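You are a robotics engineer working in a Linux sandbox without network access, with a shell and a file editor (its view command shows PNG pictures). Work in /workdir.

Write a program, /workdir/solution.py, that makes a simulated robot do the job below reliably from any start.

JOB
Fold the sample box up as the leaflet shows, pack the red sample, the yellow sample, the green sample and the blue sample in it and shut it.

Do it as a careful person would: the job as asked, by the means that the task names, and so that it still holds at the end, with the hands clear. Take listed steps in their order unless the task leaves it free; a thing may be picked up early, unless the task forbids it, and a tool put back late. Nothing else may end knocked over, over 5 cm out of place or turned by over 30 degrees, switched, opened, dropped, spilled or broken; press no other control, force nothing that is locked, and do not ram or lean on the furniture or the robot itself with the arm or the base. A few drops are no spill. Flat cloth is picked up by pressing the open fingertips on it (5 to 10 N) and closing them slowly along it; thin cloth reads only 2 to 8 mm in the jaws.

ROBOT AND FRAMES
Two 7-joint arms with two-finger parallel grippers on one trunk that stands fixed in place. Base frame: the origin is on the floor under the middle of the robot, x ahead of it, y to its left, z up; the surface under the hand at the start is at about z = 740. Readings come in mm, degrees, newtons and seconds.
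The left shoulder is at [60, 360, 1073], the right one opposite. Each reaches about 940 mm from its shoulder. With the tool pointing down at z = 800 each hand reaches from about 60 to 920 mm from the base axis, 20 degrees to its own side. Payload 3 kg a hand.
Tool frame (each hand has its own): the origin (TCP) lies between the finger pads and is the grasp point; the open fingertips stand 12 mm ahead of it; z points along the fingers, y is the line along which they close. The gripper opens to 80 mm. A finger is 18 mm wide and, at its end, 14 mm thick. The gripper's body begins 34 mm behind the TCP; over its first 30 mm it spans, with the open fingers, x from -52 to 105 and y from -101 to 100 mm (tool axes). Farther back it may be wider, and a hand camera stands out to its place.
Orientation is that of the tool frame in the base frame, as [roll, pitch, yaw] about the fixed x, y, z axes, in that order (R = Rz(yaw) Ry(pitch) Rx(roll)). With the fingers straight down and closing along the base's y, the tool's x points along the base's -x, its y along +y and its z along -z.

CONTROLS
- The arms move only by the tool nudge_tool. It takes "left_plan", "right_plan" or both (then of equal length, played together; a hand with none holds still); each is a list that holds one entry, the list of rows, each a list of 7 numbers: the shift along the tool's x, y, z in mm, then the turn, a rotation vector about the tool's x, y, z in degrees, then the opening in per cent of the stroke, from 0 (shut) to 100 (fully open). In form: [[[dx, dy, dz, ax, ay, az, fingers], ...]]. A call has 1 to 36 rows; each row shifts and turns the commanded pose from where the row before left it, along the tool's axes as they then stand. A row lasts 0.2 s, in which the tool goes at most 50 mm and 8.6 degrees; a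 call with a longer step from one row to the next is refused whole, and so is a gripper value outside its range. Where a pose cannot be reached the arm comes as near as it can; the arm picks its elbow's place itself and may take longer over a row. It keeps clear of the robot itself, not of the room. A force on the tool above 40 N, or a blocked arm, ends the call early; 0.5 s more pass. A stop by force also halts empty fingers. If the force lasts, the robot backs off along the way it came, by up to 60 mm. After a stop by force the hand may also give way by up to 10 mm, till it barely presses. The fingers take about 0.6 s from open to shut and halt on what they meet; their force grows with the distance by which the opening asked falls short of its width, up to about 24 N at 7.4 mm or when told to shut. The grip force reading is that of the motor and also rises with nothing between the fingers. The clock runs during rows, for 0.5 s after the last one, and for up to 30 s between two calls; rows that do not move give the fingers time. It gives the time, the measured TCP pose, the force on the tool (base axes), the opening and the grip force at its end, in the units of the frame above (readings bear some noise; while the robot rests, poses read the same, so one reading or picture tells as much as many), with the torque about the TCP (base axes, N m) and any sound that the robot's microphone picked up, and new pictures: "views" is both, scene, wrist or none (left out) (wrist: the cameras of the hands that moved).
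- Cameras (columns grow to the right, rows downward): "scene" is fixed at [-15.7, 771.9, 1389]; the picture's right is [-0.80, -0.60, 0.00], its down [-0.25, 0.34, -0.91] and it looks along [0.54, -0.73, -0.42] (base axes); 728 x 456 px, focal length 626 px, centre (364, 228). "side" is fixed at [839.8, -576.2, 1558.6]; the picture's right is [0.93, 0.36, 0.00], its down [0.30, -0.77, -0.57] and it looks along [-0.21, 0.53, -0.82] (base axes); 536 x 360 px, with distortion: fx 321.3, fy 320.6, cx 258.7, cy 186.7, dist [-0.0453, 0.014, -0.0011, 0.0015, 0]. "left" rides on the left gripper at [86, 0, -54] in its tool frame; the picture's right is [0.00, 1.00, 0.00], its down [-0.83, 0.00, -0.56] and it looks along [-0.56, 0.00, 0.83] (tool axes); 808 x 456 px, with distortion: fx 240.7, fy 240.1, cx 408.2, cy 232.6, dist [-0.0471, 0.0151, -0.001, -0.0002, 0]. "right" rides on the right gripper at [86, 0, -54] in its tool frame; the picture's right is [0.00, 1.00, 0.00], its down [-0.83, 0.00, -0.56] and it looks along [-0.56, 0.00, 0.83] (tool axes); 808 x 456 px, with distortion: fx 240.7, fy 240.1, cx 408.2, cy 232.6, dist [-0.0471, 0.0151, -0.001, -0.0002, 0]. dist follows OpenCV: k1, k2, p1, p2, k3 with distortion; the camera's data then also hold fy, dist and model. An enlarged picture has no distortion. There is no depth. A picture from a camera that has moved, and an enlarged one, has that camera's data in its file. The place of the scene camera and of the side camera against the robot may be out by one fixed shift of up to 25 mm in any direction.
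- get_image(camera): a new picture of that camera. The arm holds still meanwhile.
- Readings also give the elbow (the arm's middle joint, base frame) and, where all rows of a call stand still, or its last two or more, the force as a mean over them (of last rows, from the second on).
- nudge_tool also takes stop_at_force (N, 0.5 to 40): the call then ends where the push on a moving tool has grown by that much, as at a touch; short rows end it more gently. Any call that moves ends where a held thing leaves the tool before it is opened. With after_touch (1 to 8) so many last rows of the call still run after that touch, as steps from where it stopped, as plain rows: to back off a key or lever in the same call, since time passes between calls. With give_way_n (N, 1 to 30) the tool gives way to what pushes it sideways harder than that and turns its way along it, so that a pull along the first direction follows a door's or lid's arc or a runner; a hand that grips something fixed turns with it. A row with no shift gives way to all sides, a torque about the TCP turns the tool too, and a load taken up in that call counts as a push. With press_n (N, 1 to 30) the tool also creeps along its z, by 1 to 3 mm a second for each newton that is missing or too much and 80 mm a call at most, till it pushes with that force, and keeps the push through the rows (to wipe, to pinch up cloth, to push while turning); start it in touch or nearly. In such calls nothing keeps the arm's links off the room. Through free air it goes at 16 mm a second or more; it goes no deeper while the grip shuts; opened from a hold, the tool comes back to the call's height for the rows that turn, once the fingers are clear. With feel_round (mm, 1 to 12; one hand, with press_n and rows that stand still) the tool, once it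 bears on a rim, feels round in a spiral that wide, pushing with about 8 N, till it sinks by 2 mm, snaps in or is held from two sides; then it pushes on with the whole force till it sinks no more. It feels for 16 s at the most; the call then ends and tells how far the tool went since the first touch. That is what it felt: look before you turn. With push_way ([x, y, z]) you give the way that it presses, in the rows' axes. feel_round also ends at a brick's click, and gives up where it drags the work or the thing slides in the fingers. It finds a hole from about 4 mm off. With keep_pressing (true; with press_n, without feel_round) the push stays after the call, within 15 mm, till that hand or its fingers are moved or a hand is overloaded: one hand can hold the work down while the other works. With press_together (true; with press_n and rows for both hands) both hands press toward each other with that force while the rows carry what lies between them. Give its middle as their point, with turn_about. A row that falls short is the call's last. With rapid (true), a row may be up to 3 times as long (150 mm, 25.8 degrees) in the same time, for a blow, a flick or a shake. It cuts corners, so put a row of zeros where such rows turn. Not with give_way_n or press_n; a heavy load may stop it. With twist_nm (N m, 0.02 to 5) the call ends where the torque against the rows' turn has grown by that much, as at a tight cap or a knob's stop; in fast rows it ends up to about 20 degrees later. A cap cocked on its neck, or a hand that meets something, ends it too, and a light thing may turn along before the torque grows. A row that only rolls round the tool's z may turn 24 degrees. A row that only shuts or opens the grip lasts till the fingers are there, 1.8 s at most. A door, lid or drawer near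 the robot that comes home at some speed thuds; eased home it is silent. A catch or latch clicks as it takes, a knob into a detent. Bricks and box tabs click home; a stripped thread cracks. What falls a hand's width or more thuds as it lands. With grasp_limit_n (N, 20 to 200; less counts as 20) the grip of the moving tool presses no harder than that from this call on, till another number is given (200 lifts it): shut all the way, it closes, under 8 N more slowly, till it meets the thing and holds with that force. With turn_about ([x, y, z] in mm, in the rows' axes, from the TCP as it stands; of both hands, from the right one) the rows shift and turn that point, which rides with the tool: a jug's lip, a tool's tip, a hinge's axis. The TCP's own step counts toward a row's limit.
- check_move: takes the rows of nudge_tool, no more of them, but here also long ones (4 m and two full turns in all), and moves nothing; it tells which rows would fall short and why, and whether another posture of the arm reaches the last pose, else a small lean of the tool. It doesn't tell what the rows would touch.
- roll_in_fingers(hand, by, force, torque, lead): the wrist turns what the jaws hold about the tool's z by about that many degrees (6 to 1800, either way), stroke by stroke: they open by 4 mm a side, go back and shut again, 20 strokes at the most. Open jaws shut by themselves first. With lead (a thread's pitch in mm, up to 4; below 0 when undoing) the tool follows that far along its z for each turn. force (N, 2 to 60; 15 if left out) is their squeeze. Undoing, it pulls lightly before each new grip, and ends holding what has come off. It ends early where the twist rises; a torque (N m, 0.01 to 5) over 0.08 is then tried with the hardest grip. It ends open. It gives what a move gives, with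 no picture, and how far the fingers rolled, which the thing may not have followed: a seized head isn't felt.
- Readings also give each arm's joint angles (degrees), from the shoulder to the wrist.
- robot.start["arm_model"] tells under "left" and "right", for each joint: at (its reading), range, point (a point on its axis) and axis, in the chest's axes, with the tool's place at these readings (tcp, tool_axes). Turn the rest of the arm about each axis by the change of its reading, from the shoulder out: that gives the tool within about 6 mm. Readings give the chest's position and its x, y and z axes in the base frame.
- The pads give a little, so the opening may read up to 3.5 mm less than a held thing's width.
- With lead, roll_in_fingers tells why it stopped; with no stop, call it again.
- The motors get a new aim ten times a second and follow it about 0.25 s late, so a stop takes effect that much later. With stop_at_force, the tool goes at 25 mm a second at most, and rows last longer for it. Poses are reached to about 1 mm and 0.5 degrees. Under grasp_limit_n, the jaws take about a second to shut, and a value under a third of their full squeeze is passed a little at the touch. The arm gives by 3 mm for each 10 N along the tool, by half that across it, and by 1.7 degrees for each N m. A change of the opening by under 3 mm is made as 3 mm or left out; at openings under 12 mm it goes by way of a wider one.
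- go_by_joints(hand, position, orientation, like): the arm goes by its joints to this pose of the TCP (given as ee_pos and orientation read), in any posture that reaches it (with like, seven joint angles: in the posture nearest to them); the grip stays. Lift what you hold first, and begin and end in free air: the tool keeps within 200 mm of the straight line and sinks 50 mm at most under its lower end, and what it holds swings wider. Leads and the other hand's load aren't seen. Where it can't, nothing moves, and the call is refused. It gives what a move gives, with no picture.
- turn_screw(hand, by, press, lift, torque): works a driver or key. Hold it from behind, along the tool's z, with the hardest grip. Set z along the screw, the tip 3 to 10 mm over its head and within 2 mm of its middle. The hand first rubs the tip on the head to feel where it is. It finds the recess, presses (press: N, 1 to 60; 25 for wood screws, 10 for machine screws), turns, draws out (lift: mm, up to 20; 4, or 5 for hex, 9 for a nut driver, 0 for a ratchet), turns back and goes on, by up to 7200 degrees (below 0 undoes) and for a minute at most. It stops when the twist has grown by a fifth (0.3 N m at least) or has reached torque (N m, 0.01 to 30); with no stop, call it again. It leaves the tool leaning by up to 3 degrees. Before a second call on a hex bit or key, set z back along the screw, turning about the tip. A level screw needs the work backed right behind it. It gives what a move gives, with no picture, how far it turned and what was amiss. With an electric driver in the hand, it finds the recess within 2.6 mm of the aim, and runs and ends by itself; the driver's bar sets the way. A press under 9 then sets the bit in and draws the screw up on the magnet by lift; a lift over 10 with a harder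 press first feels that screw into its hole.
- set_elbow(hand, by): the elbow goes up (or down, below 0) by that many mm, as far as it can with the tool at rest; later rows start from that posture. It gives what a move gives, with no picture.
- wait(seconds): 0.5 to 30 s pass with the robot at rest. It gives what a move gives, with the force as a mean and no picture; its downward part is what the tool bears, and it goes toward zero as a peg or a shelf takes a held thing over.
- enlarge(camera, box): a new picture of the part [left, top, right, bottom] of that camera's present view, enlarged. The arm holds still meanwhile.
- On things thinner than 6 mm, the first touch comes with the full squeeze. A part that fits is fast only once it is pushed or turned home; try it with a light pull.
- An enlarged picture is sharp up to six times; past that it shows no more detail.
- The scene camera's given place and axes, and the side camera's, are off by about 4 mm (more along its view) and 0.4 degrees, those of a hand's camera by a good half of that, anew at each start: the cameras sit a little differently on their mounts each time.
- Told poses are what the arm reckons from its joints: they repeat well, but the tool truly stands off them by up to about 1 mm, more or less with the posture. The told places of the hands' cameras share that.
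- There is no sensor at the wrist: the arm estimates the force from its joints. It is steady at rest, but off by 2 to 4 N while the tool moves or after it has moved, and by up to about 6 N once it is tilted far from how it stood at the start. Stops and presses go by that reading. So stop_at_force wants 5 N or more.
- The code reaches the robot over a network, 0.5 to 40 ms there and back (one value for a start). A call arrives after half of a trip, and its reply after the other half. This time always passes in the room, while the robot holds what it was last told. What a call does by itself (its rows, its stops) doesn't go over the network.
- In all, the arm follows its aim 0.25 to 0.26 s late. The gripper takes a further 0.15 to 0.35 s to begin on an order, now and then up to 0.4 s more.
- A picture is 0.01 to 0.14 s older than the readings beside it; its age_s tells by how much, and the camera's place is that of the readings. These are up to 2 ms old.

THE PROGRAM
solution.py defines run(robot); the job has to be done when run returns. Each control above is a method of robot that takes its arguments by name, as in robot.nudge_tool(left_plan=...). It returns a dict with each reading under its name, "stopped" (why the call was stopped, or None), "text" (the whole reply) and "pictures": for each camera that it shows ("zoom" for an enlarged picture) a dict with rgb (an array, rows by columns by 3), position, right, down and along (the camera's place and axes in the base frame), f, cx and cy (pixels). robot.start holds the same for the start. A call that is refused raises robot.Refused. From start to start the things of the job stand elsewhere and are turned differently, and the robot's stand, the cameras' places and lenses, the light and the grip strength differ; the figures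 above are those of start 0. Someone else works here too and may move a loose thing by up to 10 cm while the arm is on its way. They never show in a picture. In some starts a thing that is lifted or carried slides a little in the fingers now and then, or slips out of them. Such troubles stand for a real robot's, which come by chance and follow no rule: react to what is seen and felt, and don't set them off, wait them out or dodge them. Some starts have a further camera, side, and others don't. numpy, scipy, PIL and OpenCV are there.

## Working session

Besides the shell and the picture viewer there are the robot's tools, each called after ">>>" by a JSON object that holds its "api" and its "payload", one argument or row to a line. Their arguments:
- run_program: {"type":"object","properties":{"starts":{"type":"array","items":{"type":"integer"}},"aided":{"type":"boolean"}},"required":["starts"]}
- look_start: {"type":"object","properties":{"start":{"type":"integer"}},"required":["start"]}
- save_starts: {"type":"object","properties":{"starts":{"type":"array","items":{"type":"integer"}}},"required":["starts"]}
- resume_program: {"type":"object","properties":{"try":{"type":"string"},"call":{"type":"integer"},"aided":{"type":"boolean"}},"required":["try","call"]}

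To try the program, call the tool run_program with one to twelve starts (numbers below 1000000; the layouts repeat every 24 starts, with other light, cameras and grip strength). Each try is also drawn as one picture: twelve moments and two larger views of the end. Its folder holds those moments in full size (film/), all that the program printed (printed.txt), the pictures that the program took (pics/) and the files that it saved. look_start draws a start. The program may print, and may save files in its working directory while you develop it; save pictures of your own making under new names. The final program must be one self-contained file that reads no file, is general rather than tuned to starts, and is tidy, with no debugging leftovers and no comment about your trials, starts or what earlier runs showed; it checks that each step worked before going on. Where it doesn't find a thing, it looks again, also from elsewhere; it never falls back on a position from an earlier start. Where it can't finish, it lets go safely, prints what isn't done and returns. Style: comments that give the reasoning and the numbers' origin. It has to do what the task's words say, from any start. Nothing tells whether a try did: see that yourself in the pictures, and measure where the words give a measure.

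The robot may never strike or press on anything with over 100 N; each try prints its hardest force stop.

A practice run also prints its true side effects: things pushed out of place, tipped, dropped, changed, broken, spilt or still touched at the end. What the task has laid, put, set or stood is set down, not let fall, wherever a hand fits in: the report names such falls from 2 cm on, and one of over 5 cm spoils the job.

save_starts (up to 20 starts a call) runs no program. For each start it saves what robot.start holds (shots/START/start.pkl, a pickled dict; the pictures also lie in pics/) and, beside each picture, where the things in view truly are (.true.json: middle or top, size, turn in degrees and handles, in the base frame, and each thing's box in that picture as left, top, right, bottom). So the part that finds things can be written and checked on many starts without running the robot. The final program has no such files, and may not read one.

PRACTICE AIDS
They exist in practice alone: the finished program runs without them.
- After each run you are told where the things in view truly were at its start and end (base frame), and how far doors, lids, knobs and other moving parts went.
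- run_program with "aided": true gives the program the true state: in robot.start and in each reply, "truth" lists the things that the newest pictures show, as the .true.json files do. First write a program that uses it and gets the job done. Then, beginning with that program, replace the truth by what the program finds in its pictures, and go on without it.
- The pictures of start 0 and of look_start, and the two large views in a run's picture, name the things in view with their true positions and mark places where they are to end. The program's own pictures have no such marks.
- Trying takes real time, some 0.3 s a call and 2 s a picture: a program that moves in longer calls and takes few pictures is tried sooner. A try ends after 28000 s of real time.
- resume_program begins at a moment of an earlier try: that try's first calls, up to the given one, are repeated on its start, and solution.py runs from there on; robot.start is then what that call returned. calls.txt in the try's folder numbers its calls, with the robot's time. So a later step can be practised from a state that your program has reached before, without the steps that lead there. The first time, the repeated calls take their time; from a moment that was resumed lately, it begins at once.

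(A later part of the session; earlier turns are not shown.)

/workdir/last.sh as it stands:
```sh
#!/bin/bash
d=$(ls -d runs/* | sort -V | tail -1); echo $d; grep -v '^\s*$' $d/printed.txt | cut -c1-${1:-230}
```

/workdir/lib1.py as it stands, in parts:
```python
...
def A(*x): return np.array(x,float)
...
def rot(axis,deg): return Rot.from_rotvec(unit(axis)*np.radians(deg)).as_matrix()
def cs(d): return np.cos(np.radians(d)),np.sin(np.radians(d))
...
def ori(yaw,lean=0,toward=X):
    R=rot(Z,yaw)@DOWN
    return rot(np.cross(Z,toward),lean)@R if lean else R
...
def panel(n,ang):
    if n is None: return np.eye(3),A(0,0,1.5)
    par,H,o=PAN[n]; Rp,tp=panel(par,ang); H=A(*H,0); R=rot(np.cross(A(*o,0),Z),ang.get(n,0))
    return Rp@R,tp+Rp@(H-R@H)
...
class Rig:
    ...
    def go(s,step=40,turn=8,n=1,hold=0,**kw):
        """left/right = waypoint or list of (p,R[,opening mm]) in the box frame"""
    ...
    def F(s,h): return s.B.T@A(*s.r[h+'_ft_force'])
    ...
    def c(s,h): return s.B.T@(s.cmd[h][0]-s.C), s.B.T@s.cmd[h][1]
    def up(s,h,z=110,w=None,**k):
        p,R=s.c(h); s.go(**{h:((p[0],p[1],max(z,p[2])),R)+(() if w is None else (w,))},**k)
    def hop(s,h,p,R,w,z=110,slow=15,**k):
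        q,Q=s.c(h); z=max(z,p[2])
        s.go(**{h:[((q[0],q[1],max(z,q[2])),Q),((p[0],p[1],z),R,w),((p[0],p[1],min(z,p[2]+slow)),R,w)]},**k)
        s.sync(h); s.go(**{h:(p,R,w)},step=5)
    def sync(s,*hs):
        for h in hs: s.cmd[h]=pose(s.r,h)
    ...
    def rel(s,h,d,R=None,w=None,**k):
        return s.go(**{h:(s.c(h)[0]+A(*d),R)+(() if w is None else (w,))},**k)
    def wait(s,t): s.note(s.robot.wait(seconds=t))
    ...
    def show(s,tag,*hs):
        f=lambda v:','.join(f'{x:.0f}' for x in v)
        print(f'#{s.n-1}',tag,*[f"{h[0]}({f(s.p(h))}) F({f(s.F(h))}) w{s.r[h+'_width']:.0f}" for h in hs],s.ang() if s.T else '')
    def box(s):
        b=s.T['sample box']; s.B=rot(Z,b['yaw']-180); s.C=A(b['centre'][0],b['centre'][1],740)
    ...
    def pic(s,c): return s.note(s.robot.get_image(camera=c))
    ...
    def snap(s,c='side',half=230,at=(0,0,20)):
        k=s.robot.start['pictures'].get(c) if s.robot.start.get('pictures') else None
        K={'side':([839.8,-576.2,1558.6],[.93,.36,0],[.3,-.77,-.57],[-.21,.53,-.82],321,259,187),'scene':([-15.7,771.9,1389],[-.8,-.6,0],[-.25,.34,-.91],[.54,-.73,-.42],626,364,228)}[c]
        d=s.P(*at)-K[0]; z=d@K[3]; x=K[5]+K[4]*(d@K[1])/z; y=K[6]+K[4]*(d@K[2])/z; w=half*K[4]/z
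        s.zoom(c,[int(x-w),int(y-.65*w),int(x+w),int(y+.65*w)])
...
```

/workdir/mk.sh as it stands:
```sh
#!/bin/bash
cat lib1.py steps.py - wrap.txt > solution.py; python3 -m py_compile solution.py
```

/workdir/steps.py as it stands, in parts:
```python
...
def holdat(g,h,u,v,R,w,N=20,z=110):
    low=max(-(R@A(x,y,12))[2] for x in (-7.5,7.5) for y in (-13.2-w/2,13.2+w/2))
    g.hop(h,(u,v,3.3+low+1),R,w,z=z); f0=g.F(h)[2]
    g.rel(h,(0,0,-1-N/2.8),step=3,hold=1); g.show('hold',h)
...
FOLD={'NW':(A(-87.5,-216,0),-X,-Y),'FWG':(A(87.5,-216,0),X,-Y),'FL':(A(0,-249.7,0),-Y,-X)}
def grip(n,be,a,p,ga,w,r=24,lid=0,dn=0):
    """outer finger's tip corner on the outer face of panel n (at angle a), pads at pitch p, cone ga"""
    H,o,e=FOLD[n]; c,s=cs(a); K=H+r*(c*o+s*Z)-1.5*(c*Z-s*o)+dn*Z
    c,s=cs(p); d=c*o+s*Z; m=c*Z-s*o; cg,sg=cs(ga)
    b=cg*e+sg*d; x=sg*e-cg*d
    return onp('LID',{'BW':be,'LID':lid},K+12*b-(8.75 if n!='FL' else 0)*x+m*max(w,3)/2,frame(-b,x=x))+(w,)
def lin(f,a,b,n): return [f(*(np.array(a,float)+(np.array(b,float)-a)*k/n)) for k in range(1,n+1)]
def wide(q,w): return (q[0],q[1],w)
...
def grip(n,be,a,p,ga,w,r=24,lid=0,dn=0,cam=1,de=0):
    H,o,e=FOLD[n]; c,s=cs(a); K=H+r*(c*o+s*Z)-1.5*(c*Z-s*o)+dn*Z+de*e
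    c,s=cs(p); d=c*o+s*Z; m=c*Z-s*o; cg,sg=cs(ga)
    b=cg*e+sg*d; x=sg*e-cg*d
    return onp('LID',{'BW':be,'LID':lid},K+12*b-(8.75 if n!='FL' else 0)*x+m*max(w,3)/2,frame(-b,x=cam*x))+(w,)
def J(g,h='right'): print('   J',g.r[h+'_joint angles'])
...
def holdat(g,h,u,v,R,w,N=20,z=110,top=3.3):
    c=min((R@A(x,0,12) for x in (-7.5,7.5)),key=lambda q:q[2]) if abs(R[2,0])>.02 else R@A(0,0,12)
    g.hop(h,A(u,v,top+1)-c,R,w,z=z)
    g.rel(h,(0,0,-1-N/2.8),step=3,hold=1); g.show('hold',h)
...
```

```bash
cd /workdir
cat >> steps.py <<'E'
def bend(g,n,be=35,p=45,ga=30,top=98,b2=45,lay=False):
    V=dict(views='wrist'); H='right'
    f=lambda be,a:grip(n,be,a,a,ga,0)
    q=lambda dn:wide(grip(n,be,p,p,ga,0,dn=dn),80)
    P,R,_=q(60)
    g.up(H,220); g.go(right=(A(P[0],P[1],max(220,P[2])),R,80))
    g.go(right=q(60),step=20); g.sync(H); J(g)
    g.go(right=q(0),step=10,**V); g.show('in',H)
    g.go(right=(None,None,0),hold=4,**V); g.show('shut',H); J(g)
    g.go(right=lin(f,(be,p),(b2,top),8),step=12,**V); g.show('top',H); J(g)
    if lay: g.wait(5)
    g.go(right=wide(f(b2,top),50),hold=3,**V); g.show('opened',H)
    g.rel(H,-60*g.c(H)[1][:,2],step=20,**V); g.show('off',H)
def flatten(g,n,y1=31,lead=5,top=165,hold=8,w=50):
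    V=dict(views='wrist'); H='right'; Hh,o,e=FOLD[n]; Hh=Hh+(A(0,36,1.5) if n!='FL' else A(0,0,1.5))
    R=ori(90) if n!='FL' else ori(0)
    f=lambda x,y:(Hh+(x-w/2)*o+(y+12)*Z,R,w)
    arc=lambda a,r=26:f(r*cs(a)[0]+1.5*cs(a)[1]-lead*min(1,(180-a)/60),r*cs(a)[1]-1.5*cs(a)[0])
    g.hop(H,*f(42,y1),z=130,**V); g.show('at',H)
    g.go(right=[f(22,y1),arc(90)],step=5,**V); g.show('90',H)
    g.go(right=lin(arc,(90,),(120,),3),step=4,**V); g.show('120',H)
    g.go(right=lin(arc,(120,),(145,),3),step=4,**V); g.show('145',H)
    g.go(right=lin(arc,(145,),(top,),3),step=4,**V); g.show('top',H)
    g.wait(hold)
    g.go(right=lin(arc,(top,),(90,),6)+[f(12,28)],step=8); g.up(H,120,**V); g.show('off',H)
E
./mk.sh <<'E'
def run(robot):
    g=Rig(robot); V=dict(views='wrist'); g.g['left']=80; g.g['right']=60
    g.only=('BW','LID','NW','FWG','FL')
    bend(g,'FWG'); bend(g,'NW'); bend(g,'FL',ga=90,b2=0,lay=True); g.box()
    holdat(g,'left',0,-20,ori(-90),80,N=48,z=60); g.pic('right'); g.box()
    flatten(g,'FL'); g.box(); flatten(g,'NW'); g.box(); flatten(g,'FWG')
E
```

```text
(no output)
```

>>> {"api": "resume_program", "payload": {
  "try": "runs/051_start0",
  "call": 187,
  "aided": true
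}}

```text
start 0: the program ran to its end; ended at 541 s after 56 calls; force stops 0; side effects: sample box is still touched; picture: runs/052_start0/film.png
truly, at the start (base frame, mm): sample box middle [660.0, -165.0, 741.0], turned 176.0 degrees; red sample middle [561.0, 61.0, 755.0], turned 115.0 degrees; sample box inside top [660.0, -167.0, 743.0], turned 176.0 degrees; yellow sample middle [805.0, 85.0, 755.0], turned 39.0 degrees; green sample middle [733.0, 71.0, 755.0], turned -105.0 degrees; blue sample middle [659.0, 139.0, 755.0], turned -146.0 degrees; sample box back wall middle [653.0, -260.0, 741.0], turned to -0.0 degrees (shut 90.0, open 0.0); sample box right back ear middle [540.0, -251.0, 741.0], turned to 0.0 degrees (shut 90.0, open 0.0); sample box lid middle [647.0, -348.0, 741.0], turned to 0.0 degrees (shut 90.0, open 0.0); sample box right lid wing middle [543.0, -344.0, 741.0], turned to 0.0 degrees (shut 90.0, open 0.0); sample box right side middle [546.0, -158.0, 741.0], turned to 0.0 degrees (shut 90.0, open 0.0); sample box left back ear middle [767.0, -267.0, 741.0], turned to 0.0 degrees (shut 90.0, open 0.0); sample box lid flap middle [641.0, -433.0, 741.0], turned to 0.0 degrees (shut 90.0, open 0.0); sample box left lid wing middle [751.0, -358.0, 741.0], turned to 0.0 degrees (shut 90.0, open 0.0); sample box left side middle [774.0, -173.0, 741.0], turned to 0.0 degrees (shut 90.0, open 0.0); sample box front wall middle [667.0, -71.0, 741.0], turned to -0.0 degrees (shut 90.0, open 0.0)
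truly, at the end (base frame, mm): sample box middle [616.0, -166.0, 741.0], turned 178.0 degrees; red sample middle [561.0, 61.0, 755.0], turned 115.0 degrees; sample box inside top [616.0, -168.0, 743.0], turned 178.0 degrees; yellow sample middle [805.0, 85.0, 755.0], turned 39.0 degrees; green sample middle [733.0, 71.0, 755.0], turned -105.0 degrees; blue sample middle [662.0, 144.0, 755.0], turned -147.0 degrees; sample box back wall middle [612.0, -260.0, 743.0], turned to 4.3 degrees (shut 90.0, open 0.0); sample box left back ear middle [679.0, -240.0, 764.0], turned to 82.1 degrees (shut 90.0, open 0.0); sample box right back ear middle [546.0, -236.0, 764.0], turned to 81.1 degrees (shut 90.0, open 0.0); sample box inner wall middle [618.0, -101.0, 765.0], turned to 92.9 degrees (shut 90.0, open 0.0); sample box left lid wing middle [694.0, -352.0, 770.0], turned to 97.6 degrees (shut 90.0, open 0.0); sample box left side middle [707.0, -169.0, 764.0], turned to 89.2 degrees (shut 90.0, open 0.0); sample box front wall middle [618.0, -94.0, 764.0], turned to 89.4 degrees (shut 90.0, open 0.0); sample box right side middle [524.0, -163.0, 764.0], turned to 89.1 degrees (shut 90.0, open 0.0); sample box wall top middle [618.0, -97.0, 787.0], turned to 86.1 degrees (shut 90.0, open 0.0); sample box right front ear middle [555.0, -95.0, 764.0], turned to 89.6 degrees (shut 90.0, open 0.0)
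truly, parts that move: sample box back wall turns from 90 (shut) to 0 (open) degrees: -0 at the start, -1 to 84.6 on the way, 4.3 at the end; sample box right back ear turns from 90 (shut) to 0 (open) degrees: 0 at the start, 0 to 88.1 on the way, 81.1 at the end; sample box lid turns from 90 (shut) to 0 (open) degrees: 0 at the start, -0.1 to 22.8 on the way, 3.1 at the end; sample box right lid wing turns from 90 (shut) to 0 (open) degrees: 0 at the start, 0 to 161.9 on the way, 96.3 at the end; sample box right side turns from 90 (shut) to 0 (open) degrees: 0 at the start, 0 to 90.5 on the way, 89.1 at the end; sample box left back ear turns from 90 (shut) to 0 (open) degrees: 0 at the start, 0 to 85.2 on the way, 82.1 at the end; sample box lid flap turns from 90 (shut) to 0 (open) degrees: 0 at the start, 0 to 94.7 on the way, 53.7 at the end; sample box left lid wing turns from 90 (shut) to 0 (open) degrees: 0 at the start, 0 to 164.1 on the way, 97.6 at the end
```

```bash
cd /workdir; ./last.sh 300
```

```text
runs/052_start0
   J [-22.7, 48.9, 26.0, 76.8, 11.7, 80.3, -58.4]
#4 in r(114,-180,110) F(-0,-0,-1) w80 BW42 |612,-166,0 y178 t0
#5 shut r(114,-179,109) F(-0,0,-0) w3 BW35 FWG44 |613,-166,0 y179 t0
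   J [-24.0, 53.2, 24.2, 76.0, 10.4, 78.0, -62.2]
#6 top r(83,-152,135) F(5,-1,-3) w3 LID1 FL1 FWG98 |611,-168,0 y178 t0
   J [-28.2, 31.4, 30.7, 113.4, -1.5, 34.6, -95.4]
#7 opened r(84,-152,135) F(2,-2,-1) w50 BW44 LID6 FL1 FWG57 |611,-168,0 y178 t0
#8 off r(77,-167,192) F(-1,-2,-2) w50 BW42 FL1 FWG50 |611,-168,0 y178 t0
   J [-42.3, -3.0, 46.7, 153.4, 89.5, 29.7, -200.1]
#12 in r(-113,-179,110) F(1,1,-2) w80 BW42 |612,-168,0 y178 t0
#13 shut r(-113,-179,110) F(3,-0,-2) w3 BW35 NW43 |611,-168,0 y177 t0
   J [-73.5, 22.0, 72.5, 150.9, 80.8, 11.2, -207.9]
#14 top r(-82,-151,134) F(-5,-3,-1) w3 BW46 LID3 FL1 NW98 |612,-168,0 y178 t0
   J [-38.2, 10.7, 39.9, 141.7, 14.6, 34.2, -92.4]
#15 opened r(-82,-151,134) F(-3,-2,-1) w51 BW44 LID6 FL1 NW59 |612,-168,0 y178 t0
#16 off r(-77,-167,192) F(-1,0,-3) w50 BW42 FL1 NW48 |612,-168,0 y178 t0
   J [-35.9, 13.7, 34.6, 127.3, 3.2, 41.9, -2.1]
#20 in r(0,-225,139) F(2,-0,-1) w80 BW42 LID6 FL1 |612,-168,0 y178 t0
#21 shut r(-0,-221,137) F(3,6,-2) w3 BW32 LID7 FL39 |611,-168,0 y178 t0
   J [-36.5, 19.8, 31.4, 128.3, 0.7, 35.5, -5.2]
#22 top r(1,-247,38) F(0,-5,-1) w3 LID3 FL94 |612,-168,0 y178 t0
   J [-15.5, 30.9, 9.2, 125.4, -29.4, 26.1, 21.2]
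#24 opened r(1,-247,38) F(-1,-0,-2) w51 BW4 LID5 FL54 |612,-168,0 y178 t0
#25 off r(0,-236,96) F(-0,0,-1) w51 BW6 LID5 FL54 |612,-168,0 y178 t0
#28 hold l(2,-21,15) F(-8,8,28) w80 BW6 LID5 FL54 |613,-169,0 y178 t0
#31 at r(-1,-266,44) F(-1,-1,-0) w51 BW6 LID5 FL54 |613,-169,0 y178 t0
#32 90 r(-0,-223,40) F(0,-7,-2) w52 BW5 LID7 FL77 |613,-169,0 y178 t0
#33 120 r(1,-218,39) F(1,-23,3) w54 LID13 FL80 |614,-167,0 y178 t0
#34 145 r(1,-215,32) F(1,-29,4) w56 LID10 FL83 |615,-163,0 y178 t0
#35 top r(1,-214,24) F(0,-33,4) w56 LID7 FL87 |616,-161,0 y178 t0
#38 off r(-0,-236,120) F(-0,-0,-1) w50 BW4 FL54 |616,-164,0 y178 t0
#40 at r(-104,-180,44) F(2,-2,-0) w50 BW4 LID8 NW48 |616,-165,0 y178 t0
#41 90 r(-61,-181,39) F(-4,-4,-0) w51 LID4 NW96 |616,-165,0 y178 t0
#42 120 r(-47,-181,36) F(-4,-1,-2) w51 LID3 FL54 NW129 |616,-165,0 y178 t0
#43 145 r(-40,-180,30) F(-3,-1,0) w51 FL54 NW145 |616,-165,0 y178 t0
#44 top r(-36,-180,24) F(0,0,2) w50 FL54 NW161 |616,-165,0 y178 t0
#47 off r(-75,-180,120) F(2,-0,-1) w50 BW5 NW96 |616,-165,0 y178 t0
#49 at r(104,-180,44) F(-0,-1,-2) w50 BW5 LID3 FWG50 |616,-166,0 y178 t0
#50 90 r(59,-180,40) F(4,-2,-1) w51 LID2 FWG98 |616,-166,0 y178 t0
#51 120 r(46,-180,37) F(5,-4,-0) w51 LID2 FL54 FWG128 |616,-166,0 y178 t0
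#52 145 r(39,-180,31) F(3,-3,2) w51 FL54 FWG144 |616,-166,0 y178 t0
#53 top r(36,-180,23) F(0,-2,3) w50 FL54 FWG163 |616,-166,0 y178 t0
#56 off r(74,-180,120) F(-0,-1,-2) w50 BW4 FWG98 |616,-166,0 y178 t0
```

```bash
cd /workdir
cat >> steps.py <<'E'
def tilt2(g,ul=-20,ur=20,L=178):
    V=dict(views='wrist'); P=A(0,73,0)
    t=lambda a,w=0:(P+rot(X,-a)@(A(ul,68.5,40)-P),rot(X,-a)@ori(0),w)
    g.hop('left',*t(0,40),z=100); g.go(left=t(0),hold=4,**V); g.show('pinched','left')
    g.go(left=lin(t,(0,),(15,),5),step=5,turn=3,**V); g.show('tilted','left')
    R=ori(0,40,-Y); c=rot(X,40)@Y
    def f(v,z,w=80): return (A(ur,v,z)-12*R[:,2]+c*w/2,R,w)
    arc=lambda be,r=L-20:f(-71.5-r*cs(be)[0],r*cs(be)[1])
    g.go(right=f(-100-L+15,190)); g.go(right=f(-100-L+15,75),step=20); g.sync('right'); J(g)
    g.go(right=arc(24),step=10,**V); g.show('under','right')
    g.go(right=lin(arc,(24,),(45,),3),step=10,**V); g.show('hooked','right')
    g.go(left=lin(t,(15,),(-2,),5),step=5,turn=3,**V); g.show('flat','left')
    g.rel('left',(0,0,-3),step=3)
    g.go(right=lin(arc,(45,),(97,),9),step=15,**V); g.show('97','right'); J(g)
    g.wait(8); g.snap()
    g.go(right=lin(arc,(97,),(40,),8),step=15,**V); g.show('45','right')
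    g.go(right=[arc(36),arc(36,L+30),arc(50,L+80)],step=15,**V); g.show('out','right')
    g.go(left=(None,None,50),hold=3); g.up('left',100)
def lidpt(be,li,s,lean,u=0):
    """closed right tips on the lid's outer face, s from the lid hinge"""
    R=ori(90,lean,-Y); Rp,tp=panel('LID',{'BW':be,'LID':li}); K=Rp@A(u,-117.2-s,-1.5)+tp; n=Rp@Z
    c=max((R@A(x,0,12) for x in (-7.5,7.5)),key=lambda q:q@n)
    return (K-c,R,0)
def shut(g):
    V=dict(views='wrist'); H='right'
    holdat(g,'left',0,71,ori(-90,30,Y),80,N=20,z=100,top=48.5)
    p,R,_=lidpt(38,0,122,60); g.up(H,220); g.go(right=(p+A(0,-40,100),R,0)); g.go(right=(p+A(0,-35,5),R,0),step=20); g.sync(H); J(g)
    g.go(right=(p,R,0),step=10,**V); g.show('under',H)
    g.go(right=lin(lidpt,(38,0,122,60),(88,8,115,25),8),step=12,**V); g.show('up',H)
    g.go(right=lin(lidpt,(88,8,115,25),(90,30,115,15),4),step=10,**V); g.show('30',H)
    g.go(right=lin(lidpt,(90,30,115,15),(90,50,115,10),4),step=10,**V); g.show('50',H)
    g.go(left=(g.c('left')[0]+A(0,60,60),None),step=20,**V); g.show('left off','left')
    for a0,a in ((50,60),(60,70),(70,78),(78,84),(84,88),(88,90),(90,91.5),(91.5,93)):
        g.go(right=lin(lidpt,(90,a0,115,10),(90,a,115,10),2),step=5,hold=1,**V); g.show(f'{a}',H)
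        if g.F(H)[2]>15: break
    g.up(H,150,**V); g.show('off',H); g.wait(20); g.pic(H); g.show('later',H); g.snap()
E
./mk.sh <<'E'
def run(robot):
    g=Rig(robot); V=dict(views='wrist'); g.g['left']=80; g.g['right']=50
    g.only=('BW','LID','NW','FWG','FL')
    flatten(g,'FL',y1=44,lead=2,top=170); g.up('left',100,**V); g.box()
    tilt2(g); g.pic('left'); g.box()
    shut(g)
E
```

```text
(no output)
```

>>> {"api": "resume_program", "payload": {
  "try": "runs/052_start0",
  "call": 243,
  "aided": true
}}

```text
start 0: the program ran to its end; ended at 664 s after 51 calls; force stops 0; side effects: sample box lid is still touched; picture: runs/053_start0/film.png
truly, at the start (base frame, mm): sample box middle [660.0, -165.0, 741.0], turned 176.0 degrees; red sample middle [561.0, 61.0, 755.0], turned 115.0 degrees; sample box inside top [660.0, -167.0, 743.0], turned 176.0 degrees; yellow sample middle [805.0, 85.0, 755.0], turned 39.0 degrees; green sample middle [733.0, 71.0, 755.0], turned -105.0 degrees; blue sample middle [659.0, 139.0, 755.0], turned -146.0 degrees; sample box back wall middle [653.0, -260.0, 741.0], turned to -0.0 degrees (shut 90.0, open 0.0); sample box right back ear middle [540.0, -251.0, 741.0], turned to 0.0 degrees (shut 90.0, open 0.0); sample box lid middle [647.0, -348.0, 741.0], turned to 0.0 degrees (shut 90.0, open 0.0); sample box right lid wing middle [543.0, -344.0, 741.0], turned to 0.0 degrees (shut 90.0, open 0.0); sample box right side middle [546.0, -158.0, 741.0], turned to 0.0 degrees (shut 90.0, open 0.0); sample box left back ear middle [767.0, -267.0, 741.0], turned to 0.0 degrees (shut 90.0, open 0.0); sample box lid flap middle [641.0, -433.0, 741.0], turned to 0.0 degrees (shut 90.0, open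 0.0); sample box left lid wing middle [751.0, -358.0, 741.0], turned to 0.0 degrees (shut 90.0, open 0.0); sample box left side middle [774.0, -173.0, 741.0], turned to 0.0 degrees (shut 90.0, open 0.0); sample box front wall middle [667.0, -71.0, 741.0], turned to -0.0 degrees (shut 90.0, open 0.0)
truly, at the end (base frame, mm): sample box middle [615.0, -130.0, 741.0], turned 177.0 degrees; red sample middle [561.0, 61.0, 755.0], turned 115.0 degrees; sample box inside top [615.0, -132.0, 743.0], turned 177.0 degrees; yellow sample middle [805.0, 85.0, 755.0], turned 39.0 degrees; green sample middle [733.0, 71.0, 755.0], turned -105.0 degrees; blue sample middle [662.0, 144.0, 755.0], turned -147.0 degrees; sample box lid flap middle [616.0, -103.0, 860.0], turned to 97.5 degrees (shut 90.0, open 0.0); sample box wall top middle [618.0, -62.0, 787.0], turned to 84.9 degrees (shut 90.0, open 0.0); sample box lid middle [614.0, -162.0, 830.0], turned to 60.6 degrees (shut 90.0, open 0.0); sample box front wall middle [618.0, -59.0, 764.0], turned to 89.4 degrees (shut 90.0, open 0.0); sample box inner wall middle [618.0, -66.0, 765.0], turned to 94.1 degrees (shut 90.0, open 0.0); sample box right lid wing middle [529.0, -145.0, 819.0], turned to 95.9 degrees (shut 90.0, open 0.0); sample box left lid wing middle [699.0, -153.0, 819.0], turned to 97.3 degrees (shut 90.0, open 0.0); sample box back wall middle [612.0, -207.0, 764.0], turned to 77.3 degrees (shut 90.0, open 0.0); sample box right side middle [523.0, -126.0, 764.0], turned to 89.5 degrees (shut 90.0, open 0.0); sample box left side middle [707.0, -134.0, 764.0], turned to 89.5 degrees (shut 90.0, open 0.0)
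truly, parts that move: sample box back wall turns from 90 (shut) to 0 (open) degrees: -0 at the start, -0 to 90.5 on the way, 77.3 at the end; sample box right back ear turns from 90 (shut) to 0 (open) degrees: 0 at the start, 0 to 88.6 on the way, 88.6 at the end; sample box lid turns from 90 (shut) to 0 (open) degrees: 0 at the start, 0 to 92.5 on the way, 60.6 at the end; sample box right lid wing turns from 90 (shut) to 0 (open) degrees: 0 at the start, 0 to 161.9 on the way, 95.9 at the end; sample box right side turns from 90 (shut) to 0 (open) degrees: 0 at the start, 0 to 89.5 on the way, 89.5 at the end; sample box left back ear turns from 90 (shut) to 0 (open) degrees: 0 at the start, 0 to 85.8 on the way, 85.1 at the end; sample box lid flap turns from 90 (shut) to 0 (open) degrees: 0 at the start, 0 to 167.3 on the way, 97.5 at the end; sample box left lid wing turns from 90 (shut) to 0 (open) degrees: 0 at the start, 0 to 164.1 on the way, 97.3 at the end
```

```bash
cd /workdir; ./last.sh 300
```

```text
runs/053_start0
#2 at r(-0,-267,58) F(0,-0,-2) w50 BW4 LID3 FL54 |616,-166,0 y178 t0
#3 90 r(-0,-226,39) F(-1,-5,0) w51 FL90 FWG98 |616,-166,0 y178 t0
#4 120 r(-0,-213,36) F(-1,-5,-0) w51 FL120 NW96 FWG98 |616,-166,0 y178 t0
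#5 145 r(-0,-204,30) F(-0,-5,2) w51 FL144 NW96 FWG98 |616,-166,0 y178 t0
#6 top r(-0,-200,21) F(-1,-2,3) w50 FL166 NW96 FWG98 |616,-166,0 y178 t0
#9 off r(-1,-237,120) F(-1,1,-2) w50 BW5 LID3 FL100 |615,-166,0 y178 t0
#13 pinched l(-20,69,39) F(-2,-0,-1) w10 LID3 FL100 NW96 FWG98 |614,-165,1 y178 t0
#14 tilted l(-20,79,39) F(-1,-0,-2) w10 LID3 FL100 NW96 FWG98 |613,-161,18 y178 t14
   J [-39.9, 31.7, 27.3, 116.4, 33.6, 50.0, -38.2]
#17 under r(19,-193,99) F(0,-2,0) w80 BW10 LID5 FL111 FWG98 |614,-160,17 y178 t14
#18 hooked r(19,-160,147) F(0,-0,-2) w80 LID6 FL100 NW96 FWG98 |614,-161,18 y178 t14
#19 flat l(-20,67,39) F(0,2,-1) w10 LID12 FL100 NW96 FWG98 |614,-165,1 y178 t0
#21 97 r(20,-30,192) F(1,-2,-2) w80 LID16 FL98 NW96 FWG98 |614,-166,0 y178 t0
   J [-28.3, 22.7, 38.5, 120.8, 40.5, 41.7, -21.9]
#24 45 r(19,-171,136) F(-0,-1,0) w80 LID7 FL98 FWG98 |614,-166,0 y178 t0
#25 out r(20,-215,233) F(1,-2,-2) w80 BW43 FL98 |614,-166,0 y178 t0
#31 hold l(1,70,62) F(-4,1,12) w80 FL98 |615,-166,0 y178 t0
   J [-53.9, 40.5, 34.8, 113.2, 38.2, 62.9, -136.5]
#35 under r(-1,-219,103) F(3,-1,-1) w0 LID7 FL98 NW96 FWG98 |615,-166,1 y178 t0
#36 up r(-1,-75,168) F(1,-1,-1) w0 LID13 FL98 NW96 FWG98 |615,-166,1 y178 t0
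#37 30 r(-1,-27,156) F(-0,-2,-0) w0 LID30 FL98 NW96 FWG98 |615,-166,1 y178 t0
#38 50 r(-1,5,131) F(1,-0,-0) w0 LID50 FL98 NW96 FWG98 |615,-166,1 y178 t0
#39 left off l(0,130,115) F(-2,0,-2) w80 BW90 LID49 FL98 NW96 FWG98 |615,-162,0 y179 t0
#40 60 r(-1,17,114) F(1,-0,-0) w0 BW90 LID59 FL98 NW96 FWG98 |616,-161,0 y179 t0
#41 70 r(-1,26,96) F(1,-1,-0) w0 BW90 LID69 FL98 NW96 FWG98 |615,-160,0 y179 t0
#42 78 r(-1,30,81) F(2,-2,-1) w0 BW90 LID78 FL98 NW96 FWG98 |616,-160,0 y179 t0
#43 84 r(-1,47,72) F(2,-0,-1) w0 LID83 FL98 NW96 FWG98 |616,-145,0 y178 t0
#44 88 r(-1,48,64) F(2,-0,-1) w0 LID88 FL98 NW96 FWG98 |616,-145,0 y178 t0
#45 90 r(-1,48,60) F(1,-0,-1) w0 LID90 FL98 NW96 FWG98 |616,-145,0 y178 t0
#46 91.5 r(-1,48,57) F(1,0,0) w0 LID92 FL98 NW96 FWG98 |616,-145,0 y178 t0
#47 93 r(-1,48,56) F(-1,-1,6) w0 LID92 FL98 NW96 FWG98 |616,-145,0 y178 t0
#48 off r(-2,48,148) F(1,0,-1) w0 BW77 LID60 FL98 NW96 FWG98 |615,-130,0 y177 t0
#50 later r(-2,49,147) F(1,0,-1) w0 BW77 LID61 FL98 NW96 FWG97 |615,-130,0 y177 t0
```

```bash
cd /workdir; ls
```

```text
__pycache__
devlib.py
last.sh
lay.py
lib0.py
lib1.py
mk.sh
ortho.py
pics
runs
shots
solution.py
start0
steps.py
tools_list.py
v
wrap.txt
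```

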